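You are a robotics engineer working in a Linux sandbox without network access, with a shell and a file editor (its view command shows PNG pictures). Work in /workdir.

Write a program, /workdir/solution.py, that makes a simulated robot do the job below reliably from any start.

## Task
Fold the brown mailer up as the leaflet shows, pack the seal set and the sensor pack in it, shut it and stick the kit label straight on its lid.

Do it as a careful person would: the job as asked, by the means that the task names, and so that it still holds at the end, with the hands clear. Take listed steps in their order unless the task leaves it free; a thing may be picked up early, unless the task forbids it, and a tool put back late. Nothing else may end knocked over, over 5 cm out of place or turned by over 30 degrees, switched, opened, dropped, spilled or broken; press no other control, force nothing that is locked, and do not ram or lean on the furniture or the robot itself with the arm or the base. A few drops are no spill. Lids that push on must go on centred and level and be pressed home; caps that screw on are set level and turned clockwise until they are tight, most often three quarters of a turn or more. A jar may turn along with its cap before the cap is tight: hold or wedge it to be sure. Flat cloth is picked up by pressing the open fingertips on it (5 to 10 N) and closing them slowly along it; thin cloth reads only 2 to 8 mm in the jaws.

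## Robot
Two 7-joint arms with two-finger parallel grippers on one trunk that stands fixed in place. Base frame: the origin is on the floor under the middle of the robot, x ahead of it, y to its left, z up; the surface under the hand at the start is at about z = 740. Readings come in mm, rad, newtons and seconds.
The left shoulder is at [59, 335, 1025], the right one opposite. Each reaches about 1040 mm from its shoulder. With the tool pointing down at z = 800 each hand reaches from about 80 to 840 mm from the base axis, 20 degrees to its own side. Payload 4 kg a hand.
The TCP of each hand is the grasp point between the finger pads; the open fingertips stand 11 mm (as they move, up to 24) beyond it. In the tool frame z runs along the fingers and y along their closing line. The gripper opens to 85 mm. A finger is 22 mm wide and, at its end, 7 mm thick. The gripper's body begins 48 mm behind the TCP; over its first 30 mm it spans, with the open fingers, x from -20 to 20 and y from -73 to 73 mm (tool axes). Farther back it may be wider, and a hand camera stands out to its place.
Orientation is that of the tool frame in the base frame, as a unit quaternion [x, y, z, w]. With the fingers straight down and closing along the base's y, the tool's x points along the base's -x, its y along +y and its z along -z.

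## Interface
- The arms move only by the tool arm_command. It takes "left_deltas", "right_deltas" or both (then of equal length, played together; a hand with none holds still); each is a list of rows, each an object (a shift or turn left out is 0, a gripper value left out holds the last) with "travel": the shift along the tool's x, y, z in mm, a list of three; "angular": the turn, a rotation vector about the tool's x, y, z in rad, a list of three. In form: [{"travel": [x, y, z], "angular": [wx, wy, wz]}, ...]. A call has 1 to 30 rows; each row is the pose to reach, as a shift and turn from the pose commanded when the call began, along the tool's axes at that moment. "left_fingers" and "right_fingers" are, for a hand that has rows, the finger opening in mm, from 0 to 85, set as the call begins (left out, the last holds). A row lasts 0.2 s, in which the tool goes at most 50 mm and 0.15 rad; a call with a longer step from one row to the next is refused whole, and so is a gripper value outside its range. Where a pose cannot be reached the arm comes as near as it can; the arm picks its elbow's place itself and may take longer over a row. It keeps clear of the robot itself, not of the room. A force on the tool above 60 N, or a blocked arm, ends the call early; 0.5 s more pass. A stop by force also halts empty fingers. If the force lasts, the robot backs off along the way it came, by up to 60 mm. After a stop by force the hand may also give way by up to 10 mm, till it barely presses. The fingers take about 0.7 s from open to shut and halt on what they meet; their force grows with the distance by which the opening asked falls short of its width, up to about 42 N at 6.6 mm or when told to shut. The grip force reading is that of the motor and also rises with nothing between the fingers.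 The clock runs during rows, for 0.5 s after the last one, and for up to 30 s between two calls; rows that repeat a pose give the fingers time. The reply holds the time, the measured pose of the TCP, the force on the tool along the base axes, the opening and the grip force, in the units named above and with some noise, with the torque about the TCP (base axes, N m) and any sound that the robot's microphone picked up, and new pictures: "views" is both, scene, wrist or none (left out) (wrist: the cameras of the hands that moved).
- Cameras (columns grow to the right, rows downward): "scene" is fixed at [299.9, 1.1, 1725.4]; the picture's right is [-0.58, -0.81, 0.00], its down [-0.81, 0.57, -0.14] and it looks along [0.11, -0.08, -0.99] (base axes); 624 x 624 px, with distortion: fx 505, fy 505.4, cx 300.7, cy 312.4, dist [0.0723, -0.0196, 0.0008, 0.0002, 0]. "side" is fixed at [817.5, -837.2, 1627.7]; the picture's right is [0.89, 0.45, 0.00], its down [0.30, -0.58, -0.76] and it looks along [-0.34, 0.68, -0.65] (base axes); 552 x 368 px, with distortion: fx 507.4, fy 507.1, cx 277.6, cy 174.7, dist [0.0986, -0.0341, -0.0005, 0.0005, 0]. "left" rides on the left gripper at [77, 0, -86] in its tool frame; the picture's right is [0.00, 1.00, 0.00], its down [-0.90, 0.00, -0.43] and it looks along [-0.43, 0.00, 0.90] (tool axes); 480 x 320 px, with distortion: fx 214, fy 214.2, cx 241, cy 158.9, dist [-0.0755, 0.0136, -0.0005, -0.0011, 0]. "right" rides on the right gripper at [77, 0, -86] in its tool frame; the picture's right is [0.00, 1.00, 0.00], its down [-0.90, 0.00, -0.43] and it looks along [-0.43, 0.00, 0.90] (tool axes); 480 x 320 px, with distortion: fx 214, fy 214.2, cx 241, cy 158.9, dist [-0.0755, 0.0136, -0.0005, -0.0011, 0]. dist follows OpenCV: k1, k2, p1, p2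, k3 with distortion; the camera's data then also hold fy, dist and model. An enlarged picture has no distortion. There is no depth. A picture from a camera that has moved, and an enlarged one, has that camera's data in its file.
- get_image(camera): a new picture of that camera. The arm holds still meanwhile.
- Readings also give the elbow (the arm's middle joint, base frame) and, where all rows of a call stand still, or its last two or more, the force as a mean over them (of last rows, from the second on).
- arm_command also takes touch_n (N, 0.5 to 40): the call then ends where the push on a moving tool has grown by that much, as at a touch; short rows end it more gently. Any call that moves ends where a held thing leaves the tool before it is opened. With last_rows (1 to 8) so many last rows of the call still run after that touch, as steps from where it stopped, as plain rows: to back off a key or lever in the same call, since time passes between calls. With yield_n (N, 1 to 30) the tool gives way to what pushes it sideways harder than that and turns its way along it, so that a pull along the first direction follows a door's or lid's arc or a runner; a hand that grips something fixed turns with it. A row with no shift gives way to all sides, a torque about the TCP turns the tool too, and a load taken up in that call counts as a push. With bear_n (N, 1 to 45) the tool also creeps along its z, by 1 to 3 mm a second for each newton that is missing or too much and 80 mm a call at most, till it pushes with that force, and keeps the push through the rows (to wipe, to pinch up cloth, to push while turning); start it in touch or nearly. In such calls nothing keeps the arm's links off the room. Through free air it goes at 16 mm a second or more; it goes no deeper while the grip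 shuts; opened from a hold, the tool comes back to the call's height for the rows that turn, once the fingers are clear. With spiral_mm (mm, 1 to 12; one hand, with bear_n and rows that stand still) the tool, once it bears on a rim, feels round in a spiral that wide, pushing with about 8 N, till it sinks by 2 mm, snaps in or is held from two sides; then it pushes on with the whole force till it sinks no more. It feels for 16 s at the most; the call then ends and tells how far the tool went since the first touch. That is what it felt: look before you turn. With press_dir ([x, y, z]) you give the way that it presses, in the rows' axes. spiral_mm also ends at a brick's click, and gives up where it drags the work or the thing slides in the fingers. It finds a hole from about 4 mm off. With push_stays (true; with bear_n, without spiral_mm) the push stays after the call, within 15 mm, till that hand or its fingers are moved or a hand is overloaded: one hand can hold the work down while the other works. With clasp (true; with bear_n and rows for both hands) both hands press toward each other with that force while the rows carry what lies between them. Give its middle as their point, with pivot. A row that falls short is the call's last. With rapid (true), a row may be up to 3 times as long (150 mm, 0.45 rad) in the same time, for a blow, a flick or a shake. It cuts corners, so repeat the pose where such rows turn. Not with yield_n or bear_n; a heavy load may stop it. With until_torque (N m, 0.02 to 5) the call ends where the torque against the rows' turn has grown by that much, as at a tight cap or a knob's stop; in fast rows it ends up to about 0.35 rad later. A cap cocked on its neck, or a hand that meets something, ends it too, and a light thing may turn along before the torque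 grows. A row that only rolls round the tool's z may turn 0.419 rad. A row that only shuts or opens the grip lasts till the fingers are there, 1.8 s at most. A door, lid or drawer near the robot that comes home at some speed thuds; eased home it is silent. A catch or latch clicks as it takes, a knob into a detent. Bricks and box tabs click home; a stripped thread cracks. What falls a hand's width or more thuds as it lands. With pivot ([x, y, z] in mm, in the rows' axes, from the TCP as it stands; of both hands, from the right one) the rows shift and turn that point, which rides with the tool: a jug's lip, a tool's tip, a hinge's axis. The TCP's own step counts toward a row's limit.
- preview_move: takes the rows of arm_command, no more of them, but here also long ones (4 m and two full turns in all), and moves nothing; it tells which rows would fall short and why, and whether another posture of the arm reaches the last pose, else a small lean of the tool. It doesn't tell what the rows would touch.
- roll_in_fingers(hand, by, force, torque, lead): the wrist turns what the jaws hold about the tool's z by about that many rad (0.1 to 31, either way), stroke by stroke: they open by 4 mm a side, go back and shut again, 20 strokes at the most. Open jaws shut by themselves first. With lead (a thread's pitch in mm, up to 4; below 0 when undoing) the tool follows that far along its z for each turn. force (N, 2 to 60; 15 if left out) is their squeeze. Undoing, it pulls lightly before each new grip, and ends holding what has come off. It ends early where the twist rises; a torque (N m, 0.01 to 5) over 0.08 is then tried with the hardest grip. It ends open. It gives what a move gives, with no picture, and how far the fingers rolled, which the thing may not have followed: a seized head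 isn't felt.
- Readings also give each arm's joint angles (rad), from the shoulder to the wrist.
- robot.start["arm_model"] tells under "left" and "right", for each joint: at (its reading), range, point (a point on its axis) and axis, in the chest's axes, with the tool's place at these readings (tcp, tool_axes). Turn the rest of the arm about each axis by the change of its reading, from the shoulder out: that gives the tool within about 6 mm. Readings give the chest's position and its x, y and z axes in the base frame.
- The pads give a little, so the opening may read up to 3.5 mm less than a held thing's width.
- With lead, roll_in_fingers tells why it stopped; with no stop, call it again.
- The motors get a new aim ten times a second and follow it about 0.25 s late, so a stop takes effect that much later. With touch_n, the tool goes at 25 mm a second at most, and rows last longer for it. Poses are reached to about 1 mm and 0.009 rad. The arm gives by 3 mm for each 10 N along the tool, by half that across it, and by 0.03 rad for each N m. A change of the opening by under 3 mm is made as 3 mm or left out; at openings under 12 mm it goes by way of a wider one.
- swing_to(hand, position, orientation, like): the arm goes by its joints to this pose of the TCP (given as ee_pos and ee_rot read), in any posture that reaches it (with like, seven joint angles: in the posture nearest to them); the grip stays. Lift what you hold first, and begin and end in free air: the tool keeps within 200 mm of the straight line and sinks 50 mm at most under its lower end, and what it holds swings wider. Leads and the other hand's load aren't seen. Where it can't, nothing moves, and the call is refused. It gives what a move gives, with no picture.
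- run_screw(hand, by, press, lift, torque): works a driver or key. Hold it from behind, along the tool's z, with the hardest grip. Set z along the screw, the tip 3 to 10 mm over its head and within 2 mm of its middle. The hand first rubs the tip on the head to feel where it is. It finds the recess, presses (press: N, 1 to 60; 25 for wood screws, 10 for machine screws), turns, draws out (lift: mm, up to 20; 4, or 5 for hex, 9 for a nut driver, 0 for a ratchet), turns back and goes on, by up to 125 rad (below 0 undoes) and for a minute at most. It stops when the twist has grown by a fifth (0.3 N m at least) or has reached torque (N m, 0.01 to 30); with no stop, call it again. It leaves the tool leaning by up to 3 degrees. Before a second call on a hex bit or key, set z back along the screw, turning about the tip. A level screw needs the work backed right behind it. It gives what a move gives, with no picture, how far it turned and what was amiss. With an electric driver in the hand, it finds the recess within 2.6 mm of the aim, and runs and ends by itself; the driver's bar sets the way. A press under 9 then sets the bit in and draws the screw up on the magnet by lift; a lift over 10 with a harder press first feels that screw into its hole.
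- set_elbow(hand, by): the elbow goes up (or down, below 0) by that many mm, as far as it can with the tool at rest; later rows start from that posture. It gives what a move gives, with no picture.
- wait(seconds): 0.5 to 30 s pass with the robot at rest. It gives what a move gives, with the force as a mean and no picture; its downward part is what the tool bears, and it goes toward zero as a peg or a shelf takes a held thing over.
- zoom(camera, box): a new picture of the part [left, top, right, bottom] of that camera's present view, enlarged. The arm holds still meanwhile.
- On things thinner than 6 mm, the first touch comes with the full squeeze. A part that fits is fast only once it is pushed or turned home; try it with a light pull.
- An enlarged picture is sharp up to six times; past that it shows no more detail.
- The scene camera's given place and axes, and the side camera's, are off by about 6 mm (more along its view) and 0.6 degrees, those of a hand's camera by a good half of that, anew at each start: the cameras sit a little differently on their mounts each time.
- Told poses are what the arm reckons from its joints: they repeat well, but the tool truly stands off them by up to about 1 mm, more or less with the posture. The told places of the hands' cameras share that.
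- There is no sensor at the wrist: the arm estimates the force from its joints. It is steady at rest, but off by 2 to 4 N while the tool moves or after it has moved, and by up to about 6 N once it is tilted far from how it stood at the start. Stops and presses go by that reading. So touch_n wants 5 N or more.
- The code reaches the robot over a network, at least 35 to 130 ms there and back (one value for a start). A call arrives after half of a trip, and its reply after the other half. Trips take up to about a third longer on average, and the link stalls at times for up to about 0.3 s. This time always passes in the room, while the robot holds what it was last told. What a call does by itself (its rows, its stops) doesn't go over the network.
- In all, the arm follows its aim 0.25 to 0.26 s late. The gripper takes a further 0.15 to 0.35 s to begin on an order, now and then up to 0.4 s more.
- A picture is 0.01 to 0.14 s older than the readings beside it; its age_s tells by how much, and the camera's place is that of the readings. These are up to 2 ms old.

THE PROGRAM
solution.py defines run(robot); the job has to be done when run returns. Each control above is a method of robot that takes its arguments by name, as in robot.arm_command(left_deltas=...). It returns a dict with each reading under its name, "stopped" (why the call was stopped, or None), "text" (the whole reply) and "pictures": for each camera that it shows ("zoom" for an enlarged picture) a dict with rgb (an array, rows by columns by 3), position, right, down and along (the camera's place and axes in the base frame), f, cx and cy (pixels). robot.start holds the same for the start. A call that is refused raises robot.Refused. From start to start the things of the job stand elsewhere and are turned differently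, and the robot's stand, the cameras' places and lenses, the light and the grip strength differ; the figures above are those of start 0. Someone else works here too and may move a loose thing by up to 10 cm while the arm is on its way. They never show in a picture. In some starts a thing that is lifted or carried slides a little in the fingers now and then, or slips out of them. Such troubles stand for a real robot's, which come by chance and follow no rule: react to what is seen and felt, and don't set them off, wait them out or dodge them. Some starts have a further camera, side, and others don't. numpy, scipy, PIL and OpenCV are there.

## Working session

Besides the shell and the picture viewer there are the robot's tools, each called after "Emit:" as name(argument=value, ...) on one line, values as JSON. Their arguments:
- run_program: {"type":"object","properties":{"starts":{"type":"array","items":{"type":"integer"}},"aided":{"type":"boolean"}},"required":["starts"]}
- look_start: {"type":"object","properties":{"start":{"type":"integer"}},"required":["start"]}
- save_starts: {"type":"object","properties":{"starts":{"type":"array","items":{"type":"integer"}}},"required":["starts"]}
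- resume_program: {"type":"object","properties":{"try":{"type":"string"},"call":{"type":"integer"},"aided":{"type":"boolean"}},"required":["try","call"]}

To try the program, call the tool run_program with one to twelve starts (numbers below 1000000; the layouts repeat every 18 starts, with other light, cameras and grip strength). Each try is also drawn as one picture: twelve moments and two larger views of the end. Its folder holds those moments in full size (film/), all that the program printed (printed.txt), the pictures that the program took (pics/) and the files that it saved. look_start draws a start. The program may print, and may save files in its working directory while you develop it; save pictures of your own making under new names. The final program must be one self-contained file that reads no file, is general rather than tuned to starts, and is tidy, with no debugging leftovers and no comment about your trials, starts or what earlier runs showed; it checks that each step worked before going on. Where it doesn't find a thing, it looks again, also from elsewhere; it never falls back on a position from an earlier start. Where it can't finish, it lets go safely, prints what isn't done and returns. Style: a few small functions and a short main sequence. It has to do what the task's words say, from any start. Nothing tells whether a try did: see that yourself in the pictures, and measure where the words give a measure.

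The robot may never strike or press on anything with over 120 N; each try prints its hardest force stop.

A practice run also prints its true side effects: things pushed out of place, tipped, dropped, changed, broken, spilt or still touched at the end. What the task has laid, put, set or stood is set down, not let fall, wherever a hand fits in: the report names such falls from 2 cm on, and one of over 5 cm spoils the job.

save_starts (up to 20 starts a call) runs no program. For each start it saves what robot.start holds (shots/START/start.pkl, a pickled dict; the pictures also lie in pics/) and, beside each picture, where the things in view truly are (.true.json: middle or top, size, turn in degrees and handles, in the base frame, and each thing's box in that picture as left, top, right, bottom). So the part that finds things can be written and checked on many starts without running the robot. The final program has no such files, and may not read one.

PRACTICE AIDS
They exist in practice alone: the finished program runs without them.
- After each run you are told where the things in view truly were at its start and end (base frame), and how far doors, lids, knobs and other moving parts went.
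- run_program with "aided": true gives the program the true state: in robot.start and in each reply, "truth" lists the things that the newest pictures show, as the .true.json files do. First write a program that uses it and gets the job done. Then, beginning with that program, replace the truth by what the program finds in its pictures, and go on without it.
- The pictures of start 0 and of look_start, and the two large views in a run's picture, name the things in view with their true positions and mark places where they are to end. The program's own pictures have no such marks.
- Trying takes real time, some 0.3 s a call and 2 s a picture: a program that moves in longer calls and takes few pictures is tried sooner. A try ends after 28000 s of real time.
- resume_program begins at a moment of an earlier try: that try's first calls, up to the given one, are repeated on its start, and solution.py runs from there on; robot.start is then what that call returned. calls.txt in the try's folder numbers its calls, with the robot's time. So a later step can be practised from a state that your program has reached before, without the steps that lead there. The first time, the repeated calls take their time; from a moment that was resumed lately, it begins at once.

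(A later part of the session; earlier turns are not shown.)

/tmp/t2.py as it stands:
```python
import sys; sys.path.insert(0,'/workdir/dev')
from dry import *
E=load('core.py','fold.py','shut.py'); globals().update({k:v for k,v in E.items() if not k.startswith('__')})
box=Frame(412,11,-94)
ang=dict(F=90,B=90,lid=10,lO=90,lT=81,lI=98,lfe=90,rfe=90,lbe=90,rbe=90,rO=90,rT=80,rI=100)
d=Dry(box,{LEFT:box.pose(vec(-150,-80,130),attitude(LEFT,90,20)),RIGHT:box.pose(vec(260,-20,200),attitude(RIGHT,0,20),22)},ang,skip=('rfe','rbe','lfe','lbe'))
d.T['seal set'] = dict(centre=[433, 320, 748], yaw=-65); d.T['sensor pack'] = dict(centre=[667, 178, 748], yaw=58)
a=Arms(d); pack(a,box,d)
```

```bash
cd /workdir/dev; cat p/h_lid.py p/i_label.py p/z_run.py; cat spy.py; cat t1.py; cat mk.sh st.sh
```

```text
# ---------------------------------------------------------------- shutting the lid

HINGE = vec(0, 51.5, 58.5)
LID = 99.7


def slope(angle):
    """Toward the front wall and up by an angle."""
    return arc(0, -V, 1, angle)


def corner(tool, toward):
    """From the middle of the shut fingertips to their corner that leads in a direction."""
    return tool @ (np.sign(toward @ tool) * (11, 7, 0))


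def astride(box, side, u, up, ahead, opening):
    """Jaws on either side of the raised lid, with the front finger's tip so far ahead of it."""
    point = HINGE + side * u * U + up * slope(85) + ahead * slope(-5)
    return box.pose(point, attitude(side, 90, 58, -5), opening, -V)


def pinch_wing(arms, box, side):
    """Sweeps a wing forward and pinches it flat to the lid, so that it springs back square."""
    at = lambda beyond, up, ahead: astride(box, side, 77 + beyond, up, ahead, 50)
    arms.move({side: [at(85, 100, 25), at(85, 90, -30), at(18, 58, -30)]}, fingers={side: 50})
    arms.move({side: [at(18, 58, 10), at(14, 58, 22), at(0, 58, 28), at(-22, 58, 25)]}, step=10)
    arms.move({side: [astride(box, side, 52, 57, 2, 3)] * 6}, fingers={side: 0.5})


def free_wing(arms, box, side):
    arms.move({side: [astride(box, side, 55, 60, 58, 70)] * 5}, fingers={side: 70})
    arms.move({side: [astride(box, side, 110, 95, 58, 70), astride(box, side, 160, 130, 58, 70)]})


def bend_tuck(arms, box):
    crease, tool = HINGE + LID * slope(85) + 25 * U, attitude(RIGHT, 0, 45)
    at = lambda a, radius=34: box.pose(crease + radius * slope(85 - a) - corner(tool, slope(-5 - a)), tool)
    arms.move({RIGHT: [box.pose(vec(130, 60, 230), tool), box.pose(vec(100, 80, 215), tool), at(-25)]}, fingers={RIGHT: 0})
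    arms.move({RIGHT: [at(a) for a in steps(-25, 120, 10)]}, step=12)
    arms.move({RIGHT: [at(100), at(70, 40), at(45, 50), box.pose(vec(80, 60, 230), tool)]})


def fold_lid(arms, mailer, place):
    """Slides the mailer to a place by its lid, and folds the lid's wings and tuck forward."""
    arms.move({LEFT: astride(mailer.frame, LEFT, 160, 130, 30, 60)}, fingers={LEFT: 60})
    box = mailer.look()
    arms.move({LEFT: [astride(box, LEFT, 160, 130, 30, 60), astride(box, LEFT, 42, 80, 30, 60)]}, step=20)
    arms.move({LEFT: [astride(box, LEFT, 42, 80, 1.5, 3)] * 6}, fingers={LEFT: 0.5})
    arms.move({LEFT: astride(place, LEFT, 42, 80, 1.5, 3)}, step=8)
    arms.move({RIGHT: astride(place, RIGHT, 160, 130, 30, 60)})
    pinch_wing(arms, place, RIGHT)
    arms.grip(LEFT, 50, 4)
    pinch_wing(arms, place, LEFT)
    free_wing(arms, place, RIGHT)
    bend_tuck(arms, place)
    free_wing(arms, place, LEFT)
    park(arms, place)
    mailer.frame = place
    mailer.expect(103, "left wing", "right wing")
    mailer.expect(56, "tuck")
    mailer.look("left wing", "right wing", "tuck", hands=NAME)
    return min(mailer.folds["left wing"], mailer.folds["right wing"]) > 75 and mailer.folds["tuck"] > 30


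def shut_lid(arms, mailer):
    """The right hand lowers the lid by its hinge while the left steers the tuck in behind the front wall."""
    def clamp(lid, behind=0, above=0):
        lean = 12.3 + 0.93 * lid
        return box.pose(vec(-6, 49.5 + 3.8 * sin(lean) + behind, 51 + above), attitude(RIGHT, 90, 20, lean), 60, V)

    def tuck(lid, bend, radius, gap=0, lean=-17):
        tool, normal = attitude(LEFT, 0, 22, lean), slope(lid - bend + 90)
        point = HINGE + LID * slope(lid) + radius * slope(lid - bend) + (CARD / 2 + gap) * normal
        return box.pose(point - corner(tool, V - UP), tool)
    box = mailer.look()
    arms.move({LEFT: [box.pose(vec(-160, 20, 230), attitude(LEFT, 30, 25)), tuck(80, 55, 13, 50, 0)],
               RIGHT: box.pose(vec(190, 110, 170), attitude(RIGHT, 90, 25, 25))}, fingers={LEFT: 0, RIGHT: 60})
    arms.move({LEFT: [tuck(a, 55, 13, np.interp(a, (55, 80), (0, 10)), 0) for a in steps(80, 34, 4)]}, step=10)
    arms.move({RIGHT: [clamp(36, 50, 50), clamp(36, 25, 10)]})
    arms.move({RIGHT: clamp(37)}, step=8)
    arms.move({LEFT: [tuck(40, 50, 13, 10, 0), tuck(40, 50, 36, 10)]})
    arms.move({LEFT: [tuck(41, a, np.interp(a, (60, 120), (36, 33))) for a in steps(50, 123, 8)]}, step=8)
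    for lid, bend, radius in ((30, 123, 33), (22, 114, 29)):
        arms.move({RIGHT: [clamp(lid - 3)] * 2, LEFT: tuck(lid, bend, radius)}, step=5)
    arms.move({LEFT: tuck(22, 114, 25, 20)}, step=5)
    for lid in (10, 3, -3):
        arms.move({RIGHT: [clamp(lid)] * 2}, step=5)
    arms.move({LEFT: box.pose(vec(-160, -50, 160), attitude(LEFT, 0, 22)), RIGHT: [clamp(5, 8), clamp(5, 20, 100)]})
    park(arms, box)
    mailer.expect(90, "lid", "tuck")
    mailer.look("lid", hands=NAME)
    return mailer.folds["lid"] > 80


# ---------------------------------------------------------------- the label

def loose_label(height):
    return Thing("kit label", "white", 0.5, "white", ("table", "card"), slab(rectangle(26, 36, -36), height, height))


def take_label(arms, eyes):
    """Pinches the label's free corner from the side and peels it off. Returns the frame of the grip,
    whose u axis points at the wrist, or None if the label had been moved."""
    label = look_around(arms, eyes, LABEL, RIGHT)
    arms.move({RIGHT: [label.pose(vec(0, -20, 165), attitude(RIGHT))] * 2}, fingers={RIGHT: 30})
    label = eyes.find(LABEL, [eyes.take("right")], label, 130)
    if label is None:
        return None
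    grip = label.shifted(vec(14, -23, 0), -np.clip(wrap(label.yaw + 85), 0, 16))
    at = lambda *by: grip.pose(LABEL.top * UP + by, attitude(RIGHT, 0, 82))
    arms.move({RIGHT: [grip.pose(vec(60, -30, 180), attitude(RIGHT, 0, 40)), at(50, -10, 50), at(42, 0, 0)]})
    still = eyes.find(LABEL, [eyes.take("scene", label.world(LABEL.top * UP), 150)], label, 130)
    if still is None or still.distance(label) > 10:
        arms.move({RIGHT: at(50, -10, 100)})
        return None
    arms.move({RIGHT: at(0, 0, 0)}, step=12)
    arms.grip(RIGHT, 0, 6)
    peel = lambda v, z: at(*grip.axes.T @ label.axes @ vec(0, v, z))
    arms.move({RIGHT: peel(-8, 8)}, step=4, carrying=True)
    arms.move({RIGHT: peel(-50, 40)}, step=8, carrying=True)
    arms.move({RIGHT: peel(-50, 85)}, carrying=True)
    return grip.yaw - label.yaw


def lay_label(arms, mailer, goal, grip):
    """Lays the label's far edge on the lid, pins it there and slides the lower finger out from under it."""
    at = lambda u, z: grip.pose(vec(u, 0, 57 + z), attitude(RIGHT, 0, 65))
    on = lambda u, v, z, opening=0: goal.pose(vec(u, v, 57.5 + v / 40 + z), attitude(LEFT, 90, 0, -1.5), opening)
    arms.move({RIGHT: at(-1, 45), LEFT: on(-107, 0, 80)}, fingers={LEFT: 44}, carrying=True)
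    arms.move({RIGHT: [at(-1, 19), at(0, 13)], LEFT: on(-21, 0, 25, 44)}, step=8)
    arms.move({LEFT: [on(-21, 0, 3, 44), on(-21, 0, -7, 44)]}, step=5)
    arms.move({RIGHT: [at(0, 17)] * 5}, fingers={RIGHT: 13})
    arms.move({RIGHT: at(34, 17)}, step=4)
    arms.move({RIGHT: at(170, 110), LEFT: [on(-21, 0, 10, 44)] * 2})
    arms.move({LEFT: [on(-17, 0, 15)] * 3}, fingers={LEFT: 0})
    for u in (-15, 1, 17):
        arms.move({LEFT: [on(u, v, z) for v in (0, 14, 28, -14, -28) for z in (8, 8, -5, -5, -5, 8, 8)]})
    arms.rise(60, LEFT)
    park(arms, mailer.frame)


def stick_label(arms, mailer):
    """Takes the label, sees how it sits in the fingers and sticks it on square."""
    eyes, skew = mailer.eyes, take_label(arms, mailer.eyes)
    if skew is None:
        return False
    goal = mailer.look().shifted(17 * U)
    grip = goal.shifted(vec(14, -23, 0), skew)
    arms.move({RIGHT: [grip.pose(vec(120, 0, 160), attitude(RIGHT, 0, 82)), grip.pose(110 * UP, attitude(RIGHT, 0, 82))],
               LEFT: goal.pose(vec(-70, 0, 170), attitude(LEFT, -90 * 0, 20))}, step=22, carrying=True)
    held = eyes.find(loose_label(110), [eyes.take("scene", goal.world(110 * UP), 130), eyes.take("left")], goal, 110)
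    if held is None:
        arms.grip(RIGHT, 30)
        park(arms, mailer.frame)
        return False
    goal = mailer.look(hands=[LEFT]).shifted(17 * U)
    lay_label(arms, mailer, goal, goal.shifted(held.local(grip.origin), wrap(grip.yaw - held.yaw)))
    box = mailer.look(hands=NAME)
    stuck = eyes.find(loose_label(59), [eyes.take("scene", box.world(59 * UP), 130)], box, 110)
    if stuck is None or not inside(box, stuck) or abs(wrap(stuck.yaw - box.yaw, 180)) > 6:
        raise Failed("the label does not sit straight on the lid")
    return True


# ---------------------------------------------------------------- the job

def let_go(arms):
    """Opens both hands and lifts them clear."""
    for side in NAME:
        arms.grip(side, min(float(arms.read(side, "grip_width")) + 25, 85))
    arms.rise(130, LEFT, RIGHT)


def do_job(arms, eyes):
    get_ready(arms)
    mailer, places = make_room(arms, eyes)
    raise_walls(arms, mailer, places)
    for side in (LEFT, RIGHT):
        roll_side(arms, mailer, side)
    for pack, u in ((SEAL_SET, -31), (SENSOR_PACK, 34)):
        insist(f"pack the {pack.name}", pack_in, arms, mailer, pack, u)
    insist("fold the lid's flaps", fold_lid, arms, mailer, places["lid"])
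    insist("shut the lid", shut_lid, arms, mailer)
    insist("stick the label on", stick_label, arms, mailer)


def run(robot):
    arms = Arms(robot)
    try:
        do_job(arms, Eyes(robot))
    except (Failed, robot.Refused) as trouble:
        print(f"Not done: {trouble}; the steps after it are left undone too.")
        let_go(arms)


# ======== dev only
import time, pickle
from PIL import Image
np.set_printoptions(precision=1, suppress=True, linewidth=200)
SHORT = {'front wall':'F','back wall':'B','lid':'lid','tuck flap':'tuck','left front ear':'lfe','right front ear':'rfe','left back ear':'lbe','right back ear':'rbe',
 'left outer wall':'lO','left wall top':'lT','left inner wall':'lI','right outer wall':'rO','right wall top':'rT','right inner wall':'rI','left lid wing':'lW','right lid wing':'rW'}
class Spy:
    def __init__(s, robot):
        s.r = robot; s.start = robot.start; s.Refused = robot.Refused; s.T = {}; s.new = {}; s.calls = 0; s.n = 0; s.still = False; s.last = robot.start; s.note(robot.start)
    def note(s, r):
        if r.get('truth') and r.get('pictures'):
            s.new = {**(s.new if s.still else {}), **{t['name']: t for t in r['truth']}}; s.T.update(s.new); s.still = True
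        elif not r.get('pictures'): s.still = False
    def __getattr__(s, name):
        def call(**a):
            r = getattr(s.r, name)(**a); s.calls += 1; s.note(r)
            if 'left_ee_pos' in r: s.last = r
            if name in ('arm_command', 'swing_to'):
                extra = [l for l in r['text'].split('\n') if not l.startswith(('t:', 'left_', 'right_', 'chest', 'truth')) and 'joints allow' not in l]
                t = ' | '.join(l for l in extra if not l.startswith('stops so far')).replace("the force on the tool changed by as much as was asked; the commanded pose now lies on the row's line, as far along as the tool got", 'touch').replace('; the commanded pose is now the measured one', '').replace('the held thing left the tool', 'left')
                t = re.sub(r'hand out of reach, approached as far as the arm can: row \d+ |\(1 is at the shoulder\)', '', t)
                if t and not re.fullmatch(r'stopped in row \d+ \(\w+ hand\): left', t): print(f'   !#{s.calls} {where()}', t[:150])
                say(s.calls, where(), *[f"{n[0]} {np.array(r[n+'_ee_pos']).round()} " + ' '.join(f'{q:.2f}' for q in r[n+'_joint angles']) + f" F{np.array(r[n+'_force']).round()} w{r[n+'_grip_width']:.0f} |" for n in ('left','right')], file=JOINTS)
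            return r
        return call
    def folds(s):
        return ' '.join(f"{v}={s.new['brown mailer ' + k]['now']:.0f}" for k, v in SHORT.items() if 'brown mailer ' + k in s.new and abs(s.new['brown mailer ' + k]['now']) > 2.5)
    def true_frame(s):
        T = s.new
        if 'brown mailer' not in T: return None
        m = T['brown mailer']; A, B = [(0, 0)], [m['centre'][:2]]
        for n, p in (('front wall', (0,-51.5)), ('back wall', (0,51.5)), ('left outer wall', (-88,0)), ('right outer wall', (88,0))):
            if 'brown mailer ' + n in T: A.append(p); B.append(T['brown mailer ' + n]['pivot'][:2])
        A = np.array(A, float) @ [1, 1j]; B = np.array(B, float) @ [1, 1j]
        z = ((B - B.mean()) * np.conj(A - A.mean())).sum() + 6000 * np.exp(1j * np.radians(m['yaw'])); z /= abs(z)
        o = B.mean() - z * A.mean()
        return Frame(o.real, o.imag, np.degrees(np.angle(z)))
def where():
    import sys
    f = sys._getframe(1)
    while f and f.f_code.co_name in ('call', 'swing', 'move', 'grip', 'bear', 'rise', 'follow', 'where', 'look', 'find', '<lambda>', 'wrapped', '<dictcomp>'): f = f.f_back
    return f'{f.f_code.co_name}:{f.f_lineno}'
def fs(f): return 'None' if f is None else f'({f.x:.0f},{f.y:.0f},{f.yaw:.0f})'
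def instrument(robot):
    global G
    G = Spy(robot); look0, find0, plan0, insist0 = Mailer.look, Eyes.find, plan_places, insist
    def look(self, *doubtful, **k):
        f = look0(self, *doubtful, **k); t = G.true_frame()
        err = vec(*t.local(f.origin)[:2], wrap(f.yaw - t.yaw)) if t else ''
        if doubtful or not t or np.abs(err).max() > 2.5: print(f" #{G.calls} t{G.last['t']:.0f} {where()} {fs(f)} err{err}", *[f'{c}~{self.folds[c]:.0f}' for c in doubtful], '|', G.folds())
        pickle.dump((self.eyes.errors, (f.x, f.y, f.yaw), self.folds), open(f'st{G.calls}.pkl', 'wb'))
        return f
    def find(self, thing, *a, **k):
        f = find0(self, thing, *a, **k); t = G.T.get(thing.name)
        err = vec(f.x - t['centre'][0], f.y - t['centre'][1], wrap(f.yaw - t['yaw'] - 90 * (thing.name != 'kit label'), 180)) if t and f else ''
        if not (t and f) or np.abs(err).max() > 3 or thing.name == 'kit label': print(f" #{G.calls} {where()} {thing.name[:4]} {fs(f)} err{err}")
        return f
    def plan(table):
        p = plan0(table); print('places', *[k + fs(v) for k, v in p.items()]); cv2.imwrite('taken.png', np.uint8(table.taken * 255)); return p
    Mailer.look, Eyes.find = look, find; globals()['plan_places'] = plan
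    return G

LOG = open('log.txt', 'w', buffering=1); say = print; JOINTS = open('joints.txt', 'w', buffering=1)
def print(*a, **k): say(*a, **k, file=LOG)
def resume(robot, path):
    robot = instrument(robot); arms, eyes = Arms(robot), Eyes(robot)
    robot.start = dict(robot.start, pictures=dict(scene=robot.r.get_image(camera='scene')['pictures']['scene'])); G.calls += 1
    eyes.errors, f, folds = path
    mailer = Mailer(eyes, Frame(*f)); mailer.folds = folds
    return arms, eyes, mailer
def hands(arms, box, name=''):
    print(f"  {name} #{G.calls}", *[f"{'LR'[h>0]}{box.local(arms.tip(h))} F{box.axes.T @ arms.read(h,'force')} w{float(arms.read(h,'grip_width')):.0f}" for h in NAME])
def peek(eyes, name='', cams=('scene', 'left', 'right')):
    for c in cams: eyes.take(c)
    t = G.true_frame(); print('   ', name, fs(t), G.folds()); return t
def trace(arms, eyes, mailer, names, cams=('scene', 'left', 'right')):
    """After every move made from these functions: the truth and the hands."""
    move0 = Arms.move
    def move(self, *a, **k):
        r = move0(self, *a, **k); import sys; f = sys._getframe(1)
        if f.f_code.co_name in names:
            for c in cams: eyes.take(c)
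            t = G.true_frame() or mailer.frame; side = list(a[0])[0]
            print(f'  {f.f_code.co_name[:5]}:{f.f_lineno} {fs(t)} {t.local(self.tip(side))} F{(t.axes.T @ self.read(side, "force")).round()} w{float(self.read(side, "grip_width")):.0f}', re.sub(SKIP, '', G.folds()))
        return r
    Arms.move = move
SKIP = 'xxx'
run0 = run
def run(robot):
    run0(instrument(robot))
    say(open('log.txt').read().split('\n')[-2][:200])
#!/bin/bash
cat "$@" > /workdir/solution.py
#!/bin/bash
# st.sh RUN CALL main.py : build a resumable solution with the saved state
python3 - "$@" <<'P' > /tmp/state.py
import pickle,sys,glob
e,f,folds=pickle.load(open(glob.glob(f'/workdir/runs/{sys.argv[1]}/st{sys.argv[2]}.pkl')[0],'rb'))
print('STATE = ({'+', '.join(f'{k!r}: vec(*{[round(float(x),5) for x in v]})' for k,v in e.items())+'}, '+repr(tuple(round(float(x),1) for x in f))+', '+repr({k:round(float(v),1) for k,v in folds.items()})+')')
P
cd /workdir/dev; ./mk.sh p/*.py spy.py /tmp/state.py $3
```

```bash
cd /workdir/dev; cat p/c_view.py
```

```text
# ---------------------------------------------------------------- seeing

def ramp(value, zero, one):
    return np.clip((value - zero) / (one - zero), 0, 1)


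def sort_colours(rgb):
    """How much each pixel looks like each kind of surface, judged against the table's green."""
    red, green, blue = cv2.split(np.log(cv2.GaussianBlur(rgb.astype(np.float32), (0, 0), 0.7) + 3))
    table = (red - green < -0.12) & (blue - green < 0.05) & (green > 3.7)
    if not table.any():
        raise Failed("the table is not in view")
    warm, cool, light = (tone - np.median(tone[table]) for tone in (red - green, blue - green, green))
    blue, yellow, pale = ramp(cool - warm, 0.15, 0.45), ramp(cool, -0.35, -0.6), ramp(light, 0.15, 0.3)
    return {"table": ramp(warm, 0.22, 0.1) * ramp(abs(cool), 0.25, 0.12) * ramp(light, -0.75, -0.5),
            "card": ramp(warm - cool, 0.27, 0.45) * ramp(cool, -0.6, -0.42) * ramp(light, -1.6, -1.3) * ramp(light, 0.4, 0.25),
            "white": ramp(warm, 0.08, 0.16) * ramp(warm - cool, 0.45, 0.3) * ramp(light, 0.1, 0.35),
            "pack": np.max([blue, yellow, pale * ramp(warm, 0.08, 0.16)], 0), "blue": blue, "yellow": yellow}


class View:
    """A picture laid out flat, as seen from above, on a level square of this radius about a point."""

    def __init__(self, picture, eye, axes, centre, radius, cell):
        self.eye, self.axes, self.level, self.cell = eye, axes, centre[2], cell
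        ticks = np.arange(-radius, radius, cell)
        self.corner = centre[:2] - radius
        grid = centre + np.dstack([*np.meshgrid(ticks, ticks), np.zeros((len(ticks),) * 2)])
        rays = ((grid - eye) @ axes).reshape(-1, 3)
        x, y = rays[:, :2].T / np.maximum(rays[:, 2], 1)
        k1, k2, p1, p2, k3 = picture.get("dist", np.zeros(5))
        r2 = np.minimum(x * x + y * y, 3)
        bend = 1 + r2 * (k1 + r2 * (k2 + r2 * k3))
        column = picture["cx"] + picture["f"] * (x * bend + 2 * p1 * x * y + p2 * (r2 + 2 * x * x))
        row = picture["cy"] + picture.get("fy", picture["f"]) * (y * bend + 2 * p2 * x * y + p1 * (r2 + 2 * y * y))
        maps = [m.reshape(grid.shape[:2]).astype(np.float32) for m in (column, row)]
        self.seen = {kind: cv2.remap(share, *maps, cv2.INTER_LINEAR)
                     for kind, share in sort_colours(picture["rgb"]).items()}

    def contrast(self, kind):
        """Positive on that kind of surface, negative on what it may lie on and zero on the rest."""
        return self.seen[kind] - self.seen["table"] - (kind != "card") * self.seen["card"]

    def outlines(self, frame, bodies):
        """The outline of each convex body in the view, in x and y."""
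        for body in bodies:
            rays = frame.world(body) - self.eye
            flat = self.eye[:2] + rays[:, :2] * (self.level - self.eye[2]) / rays[:, 2:]
            yield flat[cv2.convexHull(flat.astype(np.float32), returnPoints=False)[:, 0]]

    def paint(self, frame, bodies):
        mask = np.zeros_like(self.seen["table"])
        for outline in self.outlines(frame, bodies):
            cv2.fillConvexPoly(mask, np.int32((outline - self.corner) / self.cell * 16), 1, shift=4)
        return mask

    def cover(self, frame, bodies, margin):
        return distance_transform_edt(self.paint(frame, bodies) == 0) * self.cell <= margin

    def share(self, kind, frame, bodies):
        """The part of a thing's outline that is filled with that kind of surface."""
        mask = self.paint(frame, bodies)
        return (self.seen[kind] * mask).sum() / max(mask.sum(), 1)

    def search(self, kind, mark, bodies, yaws):
        """Where in the view, close to its mark's colour, a thing stands out best from a rim round it."""
        middle = self.corner + len(self.seen["table"]) * self.cell / 2
        shrink = lambda image: cv2.resize(image, None, fx=1 / 2, fy=1 / 2, interpolation=cv2.INTER_AREA)
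        near = distance_transform_edt(self.seen[mark] < 0.5) * self.cell < 30
        contrast, best = shrink(near * (self.contrast(kind) + (kind != mark) * self.seen[mark])), (-np.inf, None)
        for yaw in yaws:
            inside = self.paint(Frame(*middle, yaw), bodies)
            wider = cv2.dilate(inside, cv2.getStructuringElement(cv2.MORPH_ELLIPSE, (int(10 / self.cell) * 2 + 1,) * 2))
            pattern = shrink(2 * inside - wider)
            x, y, width, height = cv2.boundingRect(np.uint8(pattern != 0))
            _, score, _, at = cv2.minMaxLoc(cv2.matchTemplate(contrast, pattern[y:y + height, x:x + width], cv2.TM_CCORR))
            if score > best[0]:
                best = score, Frame(*(middle + (vec(*at) - (x, y)) * 2 * self.cell), yaw)
        return best[1]

    def edges(self, kind, frame, bodies, within):
        """Points near a thing's outline at which its surface borders on the background."""
        contrast, near = self.contrast(kind), np.ones((int(3 / self.cell) * 2 + 3,) * 2)
        inside = np.uint8(contrast > 0.05)
        border = (inside > cv2.erode(inside, np.ones((2, 2)))) | (inside < cv2.dilate(inside, np.ones((2, 2))))
        border &= (cv2.dilate(contrast, near) > 0.6) & (cv2.erode(contrast, near) < -0.6)
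        points = self.corner + (np.argwhere(border)[:, ::-1] - 0.5) * self.cell
        points = points[::len(points) // 600 + 1]
        return points[abs(self.gaps(points, frame, bodies)) < within]

    def gaps(self, points, frame, bodies):
        """How far each point lies outside a thing's outline."""
        gaps = []
        for outline in self.outlines(frame, bodies):
            normals = (np.roll(outline, -1, 0) - outline) @ [[0, -1], [1, 0]]
            normals /= np.linalg.norm(normals, axis=1, keepdims=True) + 1e-9
            gaps.append((points @ normals.T - (outline * normals).sum(1)).max(1))
        return np.min(gaps, 0)


def solve(misses, spreads):
    """The small changes, each about as wide as its spread, that best explain the misses (mm)."""
    changes = np.zeros(len(spreads))
    for tolerance in (4, 1):
        def residuals(trial):
            miss = misses(trial * spreads) / tolerance
            return np.r_[0.5 * np.sign(miss) * np.sqrt(np.log1p(miss ** 2)), trial]
        changes = least_squares(residuals, changes, ftol=1e-4, max_nfev=12).x
    return changes * spreads


def fit(views, kind, frame, shape, count=0):
    """Lays a thing's outline on the edges seen. shape gives its bodies for count changes of angle."""
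    edges = [view.edges(kind, frame, shape(np.zeros(count)), 10) for view in views]

    def misses(changes):
        moved, bodies = frame.shifted(changes[:3] * (1, 1, 0), changes[2]), shape(changes[3:])
        return np.concatenate([view.gaps(points, moved, bodies) for view, points in zip(views, edges)])
    changes = solve(misses, np.r_[10, 10, 5, [5] * count])
    return frame.shifted(changes[:3] * (1, 1, 0), changes[2]), changes[3:]


class Eyes:
    """Takes pictures, knowing how each camera sits off its given place."""

    def __init__(self, robot):
        self.robot = robot
        self.errors = {camera: np.zeros(6) for camera in ("scene", *NAME.values())}

    def mount(self, picture, error):
        axes = np.array([picture[axis] for axis in ("right", "down", "along")]).T
        return picture["position"] + axes @ error[:3], axes @ Rotation.from_rotvec(error[3:6]).as_matrix()

    def take(self, camera, centre=None, radius=None):
        """A picture; the scene camera's is enlarged if a part of the table is named."""
        if camera != "scene" or centre is None:
            return dict(self.robot.get_image(camera=camera)["pictures"][camera], camera=camera)
        whole = self.robot.start["pictures"]["scene"]
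        eye, axes = self.mount(whole, self.errors[camera])
        right, down, along = (centre - eye) @ axes
        corners = (vec(right, down) + [[-radius], [radius]]) * whole["f"] / along + (whole["cx"], whole["cy"])
        box = np.clip(corners, 0, whole["rgb"].shape[1::-1]).astype(int).ravel().tolist()
        if min(box[2] - box[0], box[3] - box[1]) < 20:
            return self.take(camera)
        return dict(self.robot.zoom(camera=camera, box=box)["pictures"]["zoom"], camera=camera)

    def lay(self, picture, centre, radius):
        return View(picture, *self.mount(picture, self.errors[picture["camera"]]), centre, radius, radius / 260)

    def look(self, camera, centre, radius):
        return self.lay(self.take(camera, centre, radius), centre, radius)

    def calibrate(self, pictures, box):
        """Learns the cameras' errors from pictures of the flat mailer taken from several sides."""
        blank, cameras = mailer_shape({}), list(self.errors)
        views = [self.lay(picture, box.world(60 * V), 260) for picture in pictures]
        edges = [view.edges("card", fit([view], "card", box, lambda _: blank)[0], blank, 5) for view in views]

        def misses(changes):
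            frame, found = box.shifted(changes[:3] * (1, 1, 0), changes[2]), []
            for picture, view, points in zip(pictures, views, edges):
                error = changes[3:].reshape(3, 7)[cameras.index(picture["camera"])]
                eye, axes = self.mount(picture, error)
                rays = (np.c_[points, [TABLE] * len(points)] - view.eye) @ view.axes @ axes.T
                flat = eye[:2] + rays[:, :2] * (TABLE - eye[2]) / rays[:, 2:]
                found.append(view.gaps(flat, frame, blank) - error[6])
            return np.concatenate(found)
        hand = [2.5] * 3 + [0.004] * 3 + [0.5]
        changes = solve(misses, np.r_[20, 20, 3, 6, 6, 12, [0.008] * 3, 0.5, hand, hand])
        self.errors = dict(zip(cameras, changes[3:].reshape(3, 7)[:, :6]))

    def find(self, thing, pictures, near, radius):
        """Where a pack or the label is, by the picture that shows it best, or None."""
        found, level = [(0, None)], thing.top * UP
        for picture in pictures:
            place = self.lay(picture, near.world(level), radius).search(thing.kind, thing.mark, thing.bodies, range(-175, 0, 5))
            view = self.lay(picture, place.world(level), 130)
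            place = fit([view], thing.kind, place, lambda _: thing.bodies[:2])[0]
            rim = view.cover(place, thing.bodies[:1], 12) & ~view.cover(place, thing.bodies, 4)
            ground = sum(view.seen[kind][rim].mean() for kind in thing.grounds)
            filled, marked = (view.share(kind, place, thing.bodies) for kind in (thing.kind, thing.mark))
            if filled > thing.fill and marked > 0.03 and ground > thing.fill + 0.1:
                x, y = (view.edges(thing.kind, place, thing.bodies[:1], 2.5) - place.origin[:2]).T
                found.append((len(np.unique(np.degrees(np.arctan2(y, x)) // 10)) / 36, place))
        outline_seen, place = max(found, key=lambda one: one[0])
        return place if outline_seen > 0.3 else None


class Mailer:
    """What is known of the mailer: its frame and the angles of its creases."""

    def __init__(self, eyes, frame):
        self.eyes, self.frame, self.folds = eyes, frame, {}

    def expect(self, angle, *creases):
        self.folds.update(dict.fromkeys(creases, angle))

    def scan(self, views, crease):
        """The angle of a crease at which the outline covers most card and least table."""
        def score(angle):
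            bodies = mailer_shape({**self.folds, crease: angle})
            covered = sum((view.paint(self.frame, bodies) * view.contrast("card")).sum() for view in views)
            return covered - 3 * abs(angle - self.folds.get(crease, 0))
        self.folds[crease] = max(range(0, 125, 5), key=score)

    def look(self, *doubtful, hands=(), held=False):
        """Finds the mailer anew, and the angles of the doubtful creases. Returns its frame.
        A mailer that is held can't have gone far and isn't searched for."""
        for _ in range(3):
            before, centre = self.frame, self.frame.world(45 * V)
            pictures = [self.eyes.take(camera, centre, 260) for camera in ["scene"] + [NAME[side] for side in hands]]
            wide, views = self.eyes.lay(pictures[0], centre, 390), [self.eyes.lay(one, centre, 260) for one in pictures]
            for _ in range(1 + bool(doubtful)):
                if not held:
                    self.frame = wide.search("card", "card", mailer_shape(self.folds), before.yaw + steps(-45, 45, 3))
                for crease in doubtful:
                    self.scan(views, crease)
            if self.frame.distance(before) < 40:
                break
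        loose = sorted({*doubtful} | {"front", "back", "lid"} & {*self.folds})
        refolded = lambda by: {**self.folds, **{crease: self.folds[crease] + b for crease, b in zip(loose, by)}}
        self.frame, by = fit(views, "card", self.frame, lambda by: mailer_shape(refolded(by)), len(loose))
        self.folds = refolded(by)
        return self.frame
```

```bash
cd /workdir/dev; cat sweep.py feas.py; cat kin.py | head -80
```

```text
"""Dry run of the stages: what the hands sweep, in the mailer's frame."""
import sys; sys.path.insert(0,'/workdir/dev')
import geom as GE
exec(open('/workdir/dev/off.py').read())
class Fake:
    Refused = ZeroDivisionError
    def __init__(s, box):
        s.box=box; s.P={n: box.pose(vec(k*260,0,200), attitude(k,0,20)) for k,n in NAME.items()}; s.w={n:0. for n in NAME.values()}; s.start=s.reply(); s.rec=[]
    def reply(s):
        r={'stopped':None,'text':'click','t':0,'pictures':{}}
        for n in s.P:
            r[n+'_ee_pos']=s.P[n][0].tolist(); r[n+'_ee_rot']=Rotation.from_matrix(s.P[n][1]).as_quat().tolist()
            r[n+'_grip_width']=max(s.w[n],2.8); r[n+'_force']=[0,0,0]; r[n+'_grip_force']=30
        return r
    def note(s,n): p,R=s.P[n]; s.rec.append((n,s.box.local(p),s.box.axes.T@R,s.w[n],who()))
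    def arm_command(s,**a):
        P0=dict(s.P)
        for n in s.P:
            s.w[n]=a.get(n+'_fingers',s.w[n])
            for d in a.get(n+'_deltas',[]):
                p,R=P0[n]; s.P[n]=(p+R@d['travel'],R@Rotation.from_rotvec(d['angular']).as_matrix()); s.note(n)
        return s.reply()
    def swing_to(s,hand,position,orientation,like=None):
        s.P[hand]=(vec(*position),Rotation.from_quat(orientation).as_matrix()); s.note(hand); return s.reply()
def who():
    f=sys._getframe(3)
    while f.f_code.co_name in ('move','grip','bear','rise','swing','<lambda>','follow','<genexpr>'): f=f.f_back
    return f'{f.f_code.co_name}:{f.f_lineno}'
class FM(Mailer):
    def look(s,*d,**k):
        if 'back' in d and s.folds.get('back',0)<15: s.folds['back']=30
        return s.frame
def stage(fn,*args,folds={}):
    box=Frame(420,0); r=Fake(box); arms=Arms(r); m=FM(None,box); m.folds=dict(folds); fn(arms,m,*args); return r.rec
def cloud(rec,top=135):
    P=[];W=[];last=None
    for n,p,R,w,name in rec:
        if last is not None and np.allclose(last[0],p,atol=3) and np.allclose(last[1],R,atol=.02): continue
        last=(p,R)
        Q=np.vstack([GE.box_points(b,12) for b in GE.placed((p,R),w)]); Q=Q[Q[:,2]<top]; P.append(Q); W+=[name]*len(Q)
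    return np.vstack(P),np.array(W)
def wrists(rec): return {k:np.array([p-310*R[:,2] for m,p,R,w,_ in rec if m==n]) for k,n in NAME.items()}
ears={f'{a} {b} ear':-30 for a in ('left','right') for b in ('front','back')}
STAGES={'front':lambda:stage(fold_front),'back':lambda:stage(fold_back),'earsR':lambda:stage(fold_ears,RIGHT,folds=ears),'earsL':lambda:stage(fold_ears,LEFT,folds=ears),
 'square':lambda:stage(square_walls,folds=dict(front=80,back=80)),'rollL':lambda:stage(roll_side,LEFT),'rollR':lambda:stage(roll_side,RIGHT),'flaps':lambda:stage(fold_lid,Frame(420,0)),'shut':lambda:stage(shut_lid)}
if __name__=='__main__':
    ims=[]; out={}
    for k,f in STAGES.items():
        rec=f(); P,W=cloud(rec,280); out[k]=(P,wrists(rec))
        im=np.full((330,420,3),255,np.uint8)
        for top,c in ((125,(255,200,150)),(85,(0,200,0)),(50,(0,0,255))):
            for q in P[P[:,2]<top]: cv2.circle(im,(int(210+q[0]/2),int(210-q[1]/2)),2,c,-1)
        for g in range(-400,401,100): cv2.line(im,(210+g//2,0),(210+g//2,330),(170,)*3); cv2.line(im,(0,210-g//2),(420,210-g//2),(170,)*3)
        cv2.rectangle(im,(166,184),(254,236),0); cv2.rectangle(im,(0,0),(419,329),0); cv2.putText(im,k,(5,20),0,.7,0,2); ims.append(im)
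    sheet(ims,3); pickle.dump(out,open('/workdir/tmp/sweeps.pkl','wb'))
exec(open('/workdir/dev/off.py').read())
LEAF=[(268,672,-158,707),(208,652,-180,660),(270,650,-200,702),(35,672,-395,685),(320,697,-100,765),(118,852,-300,760),(288,702,-150,677),(138,707,-300,722),(188,732,-225,815),(250,657,-188,707),(100,655,-325,715),(292,652,-130,722),(105,690,-325,715),(225,772,-188,647),(180,702,-250,707),(195,785,-230,785),(255,807,-158,712),(275,615,-155,672)]
EDGE=[175,175,175,230,230,320,175,230,275,230,175,230,230,230,230,275,275,175]
def label(i):
    t=shot(i)[1]['kit label']; return Frame(*t['centre'][:2],t['yaw'])
def sd(Q,lo,hi):
    d=np.maximum(vec(*lo)-Q,Q-vec(*hi)); return (np.linalg.norm(np.maximum(d,0),axis=1)+np.minimum(d.max(1),0)).min()
def gaps(i,L,box,P,W):
    Q=box.world(P); q=L.local(Q)
    disp=min(sd(q,(-42,3,-50),(42,167,78)),sd(q,(-35,75,-50),(35,160,114)),sd(q,(-26,-36,70),(26,36,76)))
    y0,x0,y1,x1=LEAF[i]; F=Frame((x0+x1)/2,(y0+y1)/2,np.degrees(np.arctan2(y1-y0,x1-x0))); q=F.local(Q)
    leaf=np.maximum(np.maximum((0.5*q[:,2]-q[:,1])*.89,abs(q[:,0])-218),q[:,2]-265).min()
    d=np.concatenate([np.linalg.norm(box.world(w)-(59,-335*k,1025),axis=1) for k,w in W.items() if len(w)])
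    return disp,leaf,d.min()-250,733-d.max()
def thin(P):
    k=np.round(P[:,:2]/10).astype(int); o=np.argsort(P[:,2]); _,j=np.unique(k[o],axis=0,return_index=True); return P[o][j]
if __name__=='__main__':
    SW=pickle.load(open('/workdir/tmp/sweeps.pkl','rb')); SW={k:(thin(P),W) for k,(P,W) in SW.items()}
    xs=np.arange(300,561,10); ys=np.arange(200,-161,-10); rows=[]
    for i in map(int,sys.argv[1:] or range(18)):
        L=label(i); ims=[]
        for k,(P,W) in SW.items():
            g=np.array([[gaps(i,L,Frame(x,y),P,W) for y in ys] for x in xs[::-1]]); m=g.min(2); c=g.argmin(2)
            im=np.array([(0,140,255),(200,200,200),(255,120,120),(255,0,200)],np.uint8)[c]; im[m>5]=(0,200,200); im[m>15]=(0,160,0)
            im=cv2.resize(im,None,fx=4,fy=4,interpolation=0)
            for y in (100,0,-100): cv2.line(im,(int((200-y)*.4+2),0),(int((200-y)*.4+2),200),0)
            for x in (400,500): cv2.line(im,(0,int((560-x)*.4+2)),(200,int((560-x)*.4+2)),0)
            cv2.putText(im,f'{i} {k}',(2,12),0,.45,(255,255,255),1); cv2.rectangle(im,(0,0),(147,107),(255,255,255)); ims.append(im)
        rows+=ims
    sheet(rows,len(SW))
import pickle, numpy as np, sys
sys.path.insert(0,'/workdir/dev')
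from core import *
from scipy.optimize import least_squares
S=pickle.load(open('/workdir/shots/15/start.pkl','rb'))
CH=np.array([0,0,1025.])
def fk(side,q):
    m=S['arm_model'][NAME[side]]; R=np.eye(3); t=np.zeros(3); pts=[]
    for a,p,d in zip(m['axis'],m['point'],np.array(q)-m['at']):
        p=np.array(p); pts.append(R@p+t+CH); r=Rotation.from_rotvec(unit(a)*d).as_matrix()
        t=R@(p-r@p)+t; R=R@r
    return R@m['tcp']+t+CH, R@np.array(m['tool_axes']).T, pts
def ik(side,pose,q0=(0,0.4,0,1.7,0,1.1,0),w=(.3,.1,1,0,0,0,0)):
    q0=np.array(q0,float)
    def f(q):
        p,R,_=fk(side,q); return np.r_[p-pose[0],300*Rotation.from_matrix(R.T@pose[1]).as_rotvec(),np.array(w)*(q-q0)]
    r=least_squares(f,q0); return r.x, np.linalg.norm(r.fun[:6])
def follow(side,poses,q=(0,0.4,0,1.7,0,1.1,0)):
    for p in poses: q,e=ik(side,p,q,w=(1,1,1,1,1,1,1))
    return q,e
if __name__=='__main__':
    np.set_printoptions(precision=2,suppress=True)
    box=Frame(420,0,-90)
    for side in (LEFT,RIGHT):
        for h in (90,-90,0):
            for out in (30,45,60,75):
                ps=[box.pose(vec(side*55,41,118),attitude(side,h*k,out*k,-10*k)) for k in (0,.25,.5,.75,1)]
                print(side,h,out,*follow(side,ps),ik(side,ps[-1],follow(side,ps)[0]*[1,1,0,1,1,1,1])[0])
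```

```bash
cd /workdir; cat runs/*/log.txt runs/*/printed.txt 2>/dev/null | grep -o "stopped[^|]*" | sed 's/[0-9]\+/N/g' | sort | uniq -c | sort -rn | head -20; tail -5 runs/056_start3/log.txt; tail -4 runs/056_start3/joints.txt; tail -4 runs/056_start3/calls.txt; ls runs/056_start3 | head -50 | tr '\n' ' '; cat dev/t2.py; cat dev/off.py
```

```text
     15 stopped in row N (left hand): left
     11 stopped in row N (left hand): the force on the tool passed its limit at N N (the readings are from after the stop)
      7 stopped in row N (right hand): the held thing left the tool; the commanded pose is now the measured one
      6 stopped in row N (right hand): the force on the tool passed its limit at N N (the readings are from after the stop)
      6 stopped in row N (left hand): the held thing left the tool; the commanded pose is now the measured one
      5 stopped in row N (right hand): left
      2 stopped in row N (right hand): touch
      1 stopped', 'text', 't', 'left_ee_pos', 'left_ee_rot', 'left_force', 'left_ft_torque', 'left_grip_width', 'left_grip_force', 'left_joint angles', 'left_elbow', 'right_ee_pos', 'right_ee_rot', 'right_force', 'right_still pressing with', 'right_ft_torque', 'right_grip_width', 'right_grip_force', 'right_joint angles', 'right_elbow', "left joints allow a turn about the tool's z of", 'chest position', 'chest axes', 'pictures', 'arm_model']
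      1 stopped in row N (left hand): the force on the tool changed by as much as was asked; the commanded pose now lies on the row's line, as far along as the tool got
   !#286 press_tab:861 heard: click | stopped in row 3 (right hand): left
 #325 look_around:524 sens None err
 #328 look_around:524 sens None err
 #331 look_around:524 sens None err
Not done: it found no way there; nothing moved; the steps after it are left undone too.
347 park:472 l [421. 267. 964.] -1.02 0.77 -1.52 1.89 -2.63 -1.09 2.52 F[-0. -1. -1.] w48 | r [ 412. -269.  963.] -0.27 0.24 -0.17 1.95 -0.36 1.02 0.28 F[-2.  3.  1.] w0 |
348 let_go:1108 l [422. 267. 963.] -1.02 0.78 -1.52 1.89 -2.63 -1.09 2.52 F[-0. -1. -1.] w72 | r [ 412. -269.  963.] -0.27 0.24 -0.17 1.95 -0.36 1.02 0.28 F[-2.  3.  0.] w0 |
349 let_go:1108 l [422. 267. 963.] -1.02 0.78 -1.52 1.89 -2.63 -1.09 2.52 F[-0. -1. -1.] w72 | r [ 412. -269.  963.] -0.27 0.24 -0.17 1.95 -0.36 1.02 0.28 F[-2.  3.  1.] w25 |
350 let_go:1109 l [ 421.  267. 1093.] -1.05 0.73 -1.78 1.59 -2.69 -1.47 2.46 F[-1. -1.  0.] w72 | r [ 411. -269. 1092.] -0.27 0.11 -0.16 1.66 -0.34 1.42 0.15 F[-0.  1. -1.] w25 |
347 635.1 s arm_command
348 637.6 s arm_command
349 639.5 s arm_command
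350 640.9 s arm_command
calls.txt film film.png joints.txt log.txt pics printed.txt solution.py st101.pkl st103.pkl st113.pkl st121.pkl st135.pkl st136.pkl st138.pkl st144.pkl st146.pkl st149.pkl st153.pkl st164.pkl st166.pkl st169.pkl st173.pkl st184.pkl st186.pkl st189.pkl st193.pkl st20.pkl st204.pkl st206.pkl st210.pkl st227.pkl st254.pkl st256.pkl st260.pkl st277.pkl st300.pkl st304.pkl st311.pkl st318.pkl st335.pkl st342.pkl st64.pkl st66.pkl st72.pkl st74.pkl st82.pkl st92.pkl st93.pkl st95.pkl def run(robot):
    global SKIP; SKIP = r'\b(lid|[lr][fb]e|tuck|l[OTI])=\S+ ?'
    arms, eyes, mailer = resume(robot, STATE)
    park(arms, mailer.frame)
    grip_front(arms, mailer, LEFT)
    trace(arms, eyes, mailer, ('curl_side', 'lock_side'), ['scene', 'right', 'left', 'side'])
    curl_side(arms, mailer, RIGHT)
    lock_side(arms, mailer, RIGHT)
"""Offline helpers: exec this."""
import pickle,json,glob,time,sys,os
exec(''.join(open(f).read() for f in sorted(glob.glob('/workdir/dev/p/*.py'))))
np.set_printoptions(precision=1,suppress=True,linewidth=200)
def mk(p,centre,radius,cell): return View(p,np.array(p['position']),np.array([p['right'],p['down'],p['along']]).T,centre,radius,cell)
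def load(path):
    p=json.load(open(path+'.json')); p['rgb']=cv2.imread(path+'.png')[...,::-1].copy(); return p
def flat_rgb(p,v):
    n=len(v.seen['table']); t=np.arange(n)*v.cell; G=np.dstack([*np.meshgrid(v.corner[0]+t,v.corner[1]+t),np.full((n,n),v.level)])
    r=((G-v.eye)@v.axes); x,y=r[...,0]/r[...,2],r[...,1]/r[...,2]; k=p.get('dist',[0]*5); r2=x*x+y*y; b=1+r2*(k[0]+r2*k[1])
    return cv2.remap(p['rgb'][...,::-1].copy(),(p['cx']+p['f']*x*b).astype('f4'),(p['cy']+p.get('fy',p['f'])*y*b).astype('f4'),1)
def upright(im): return im[::-1,::-1].swapaxes(0,1).copy()
def draw(p,v,f,B,pts=(),k=1):
    im=cv2.resize(flat_rgb(p,v),None,fx=k,fy=k,interpolation=cv2.INTER_CUBIC); px=lambda q:((q-v.corner)/v.cell+.5)*k-.5
    for o in v.outlines(f,B): cv2.polylines(im,[np.int32(px(o)*16)],True,(255,255,0),1,cv2.LINE_AA,4)
    for q in pts: cv2.circle(im,tuple(np.int32(px(q)*16)),12,(0,0,255),-1,cv2.LINE_AA,4)
    return upright(im)
def shot(i):
    S=pickle.load(open(f'/workdir/shots/{i}/start.pkl','rb')); T={t['name']:t for f in glob.glob(f'/workdir/shots/{i}/pics/*.true.json') for t in json.load(open(f))['things']}
    return S,T
def sheet(ims,cols,path='/workdir/tmp/a.png'):
    ims=list(ims)+[ims[0]*0]*(-len(ims)%cols); cv2.imwrite(path,np.vstack([np.hstack(ims[k:k+cols]) for k in range(0,len(ims),cols)]))
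```

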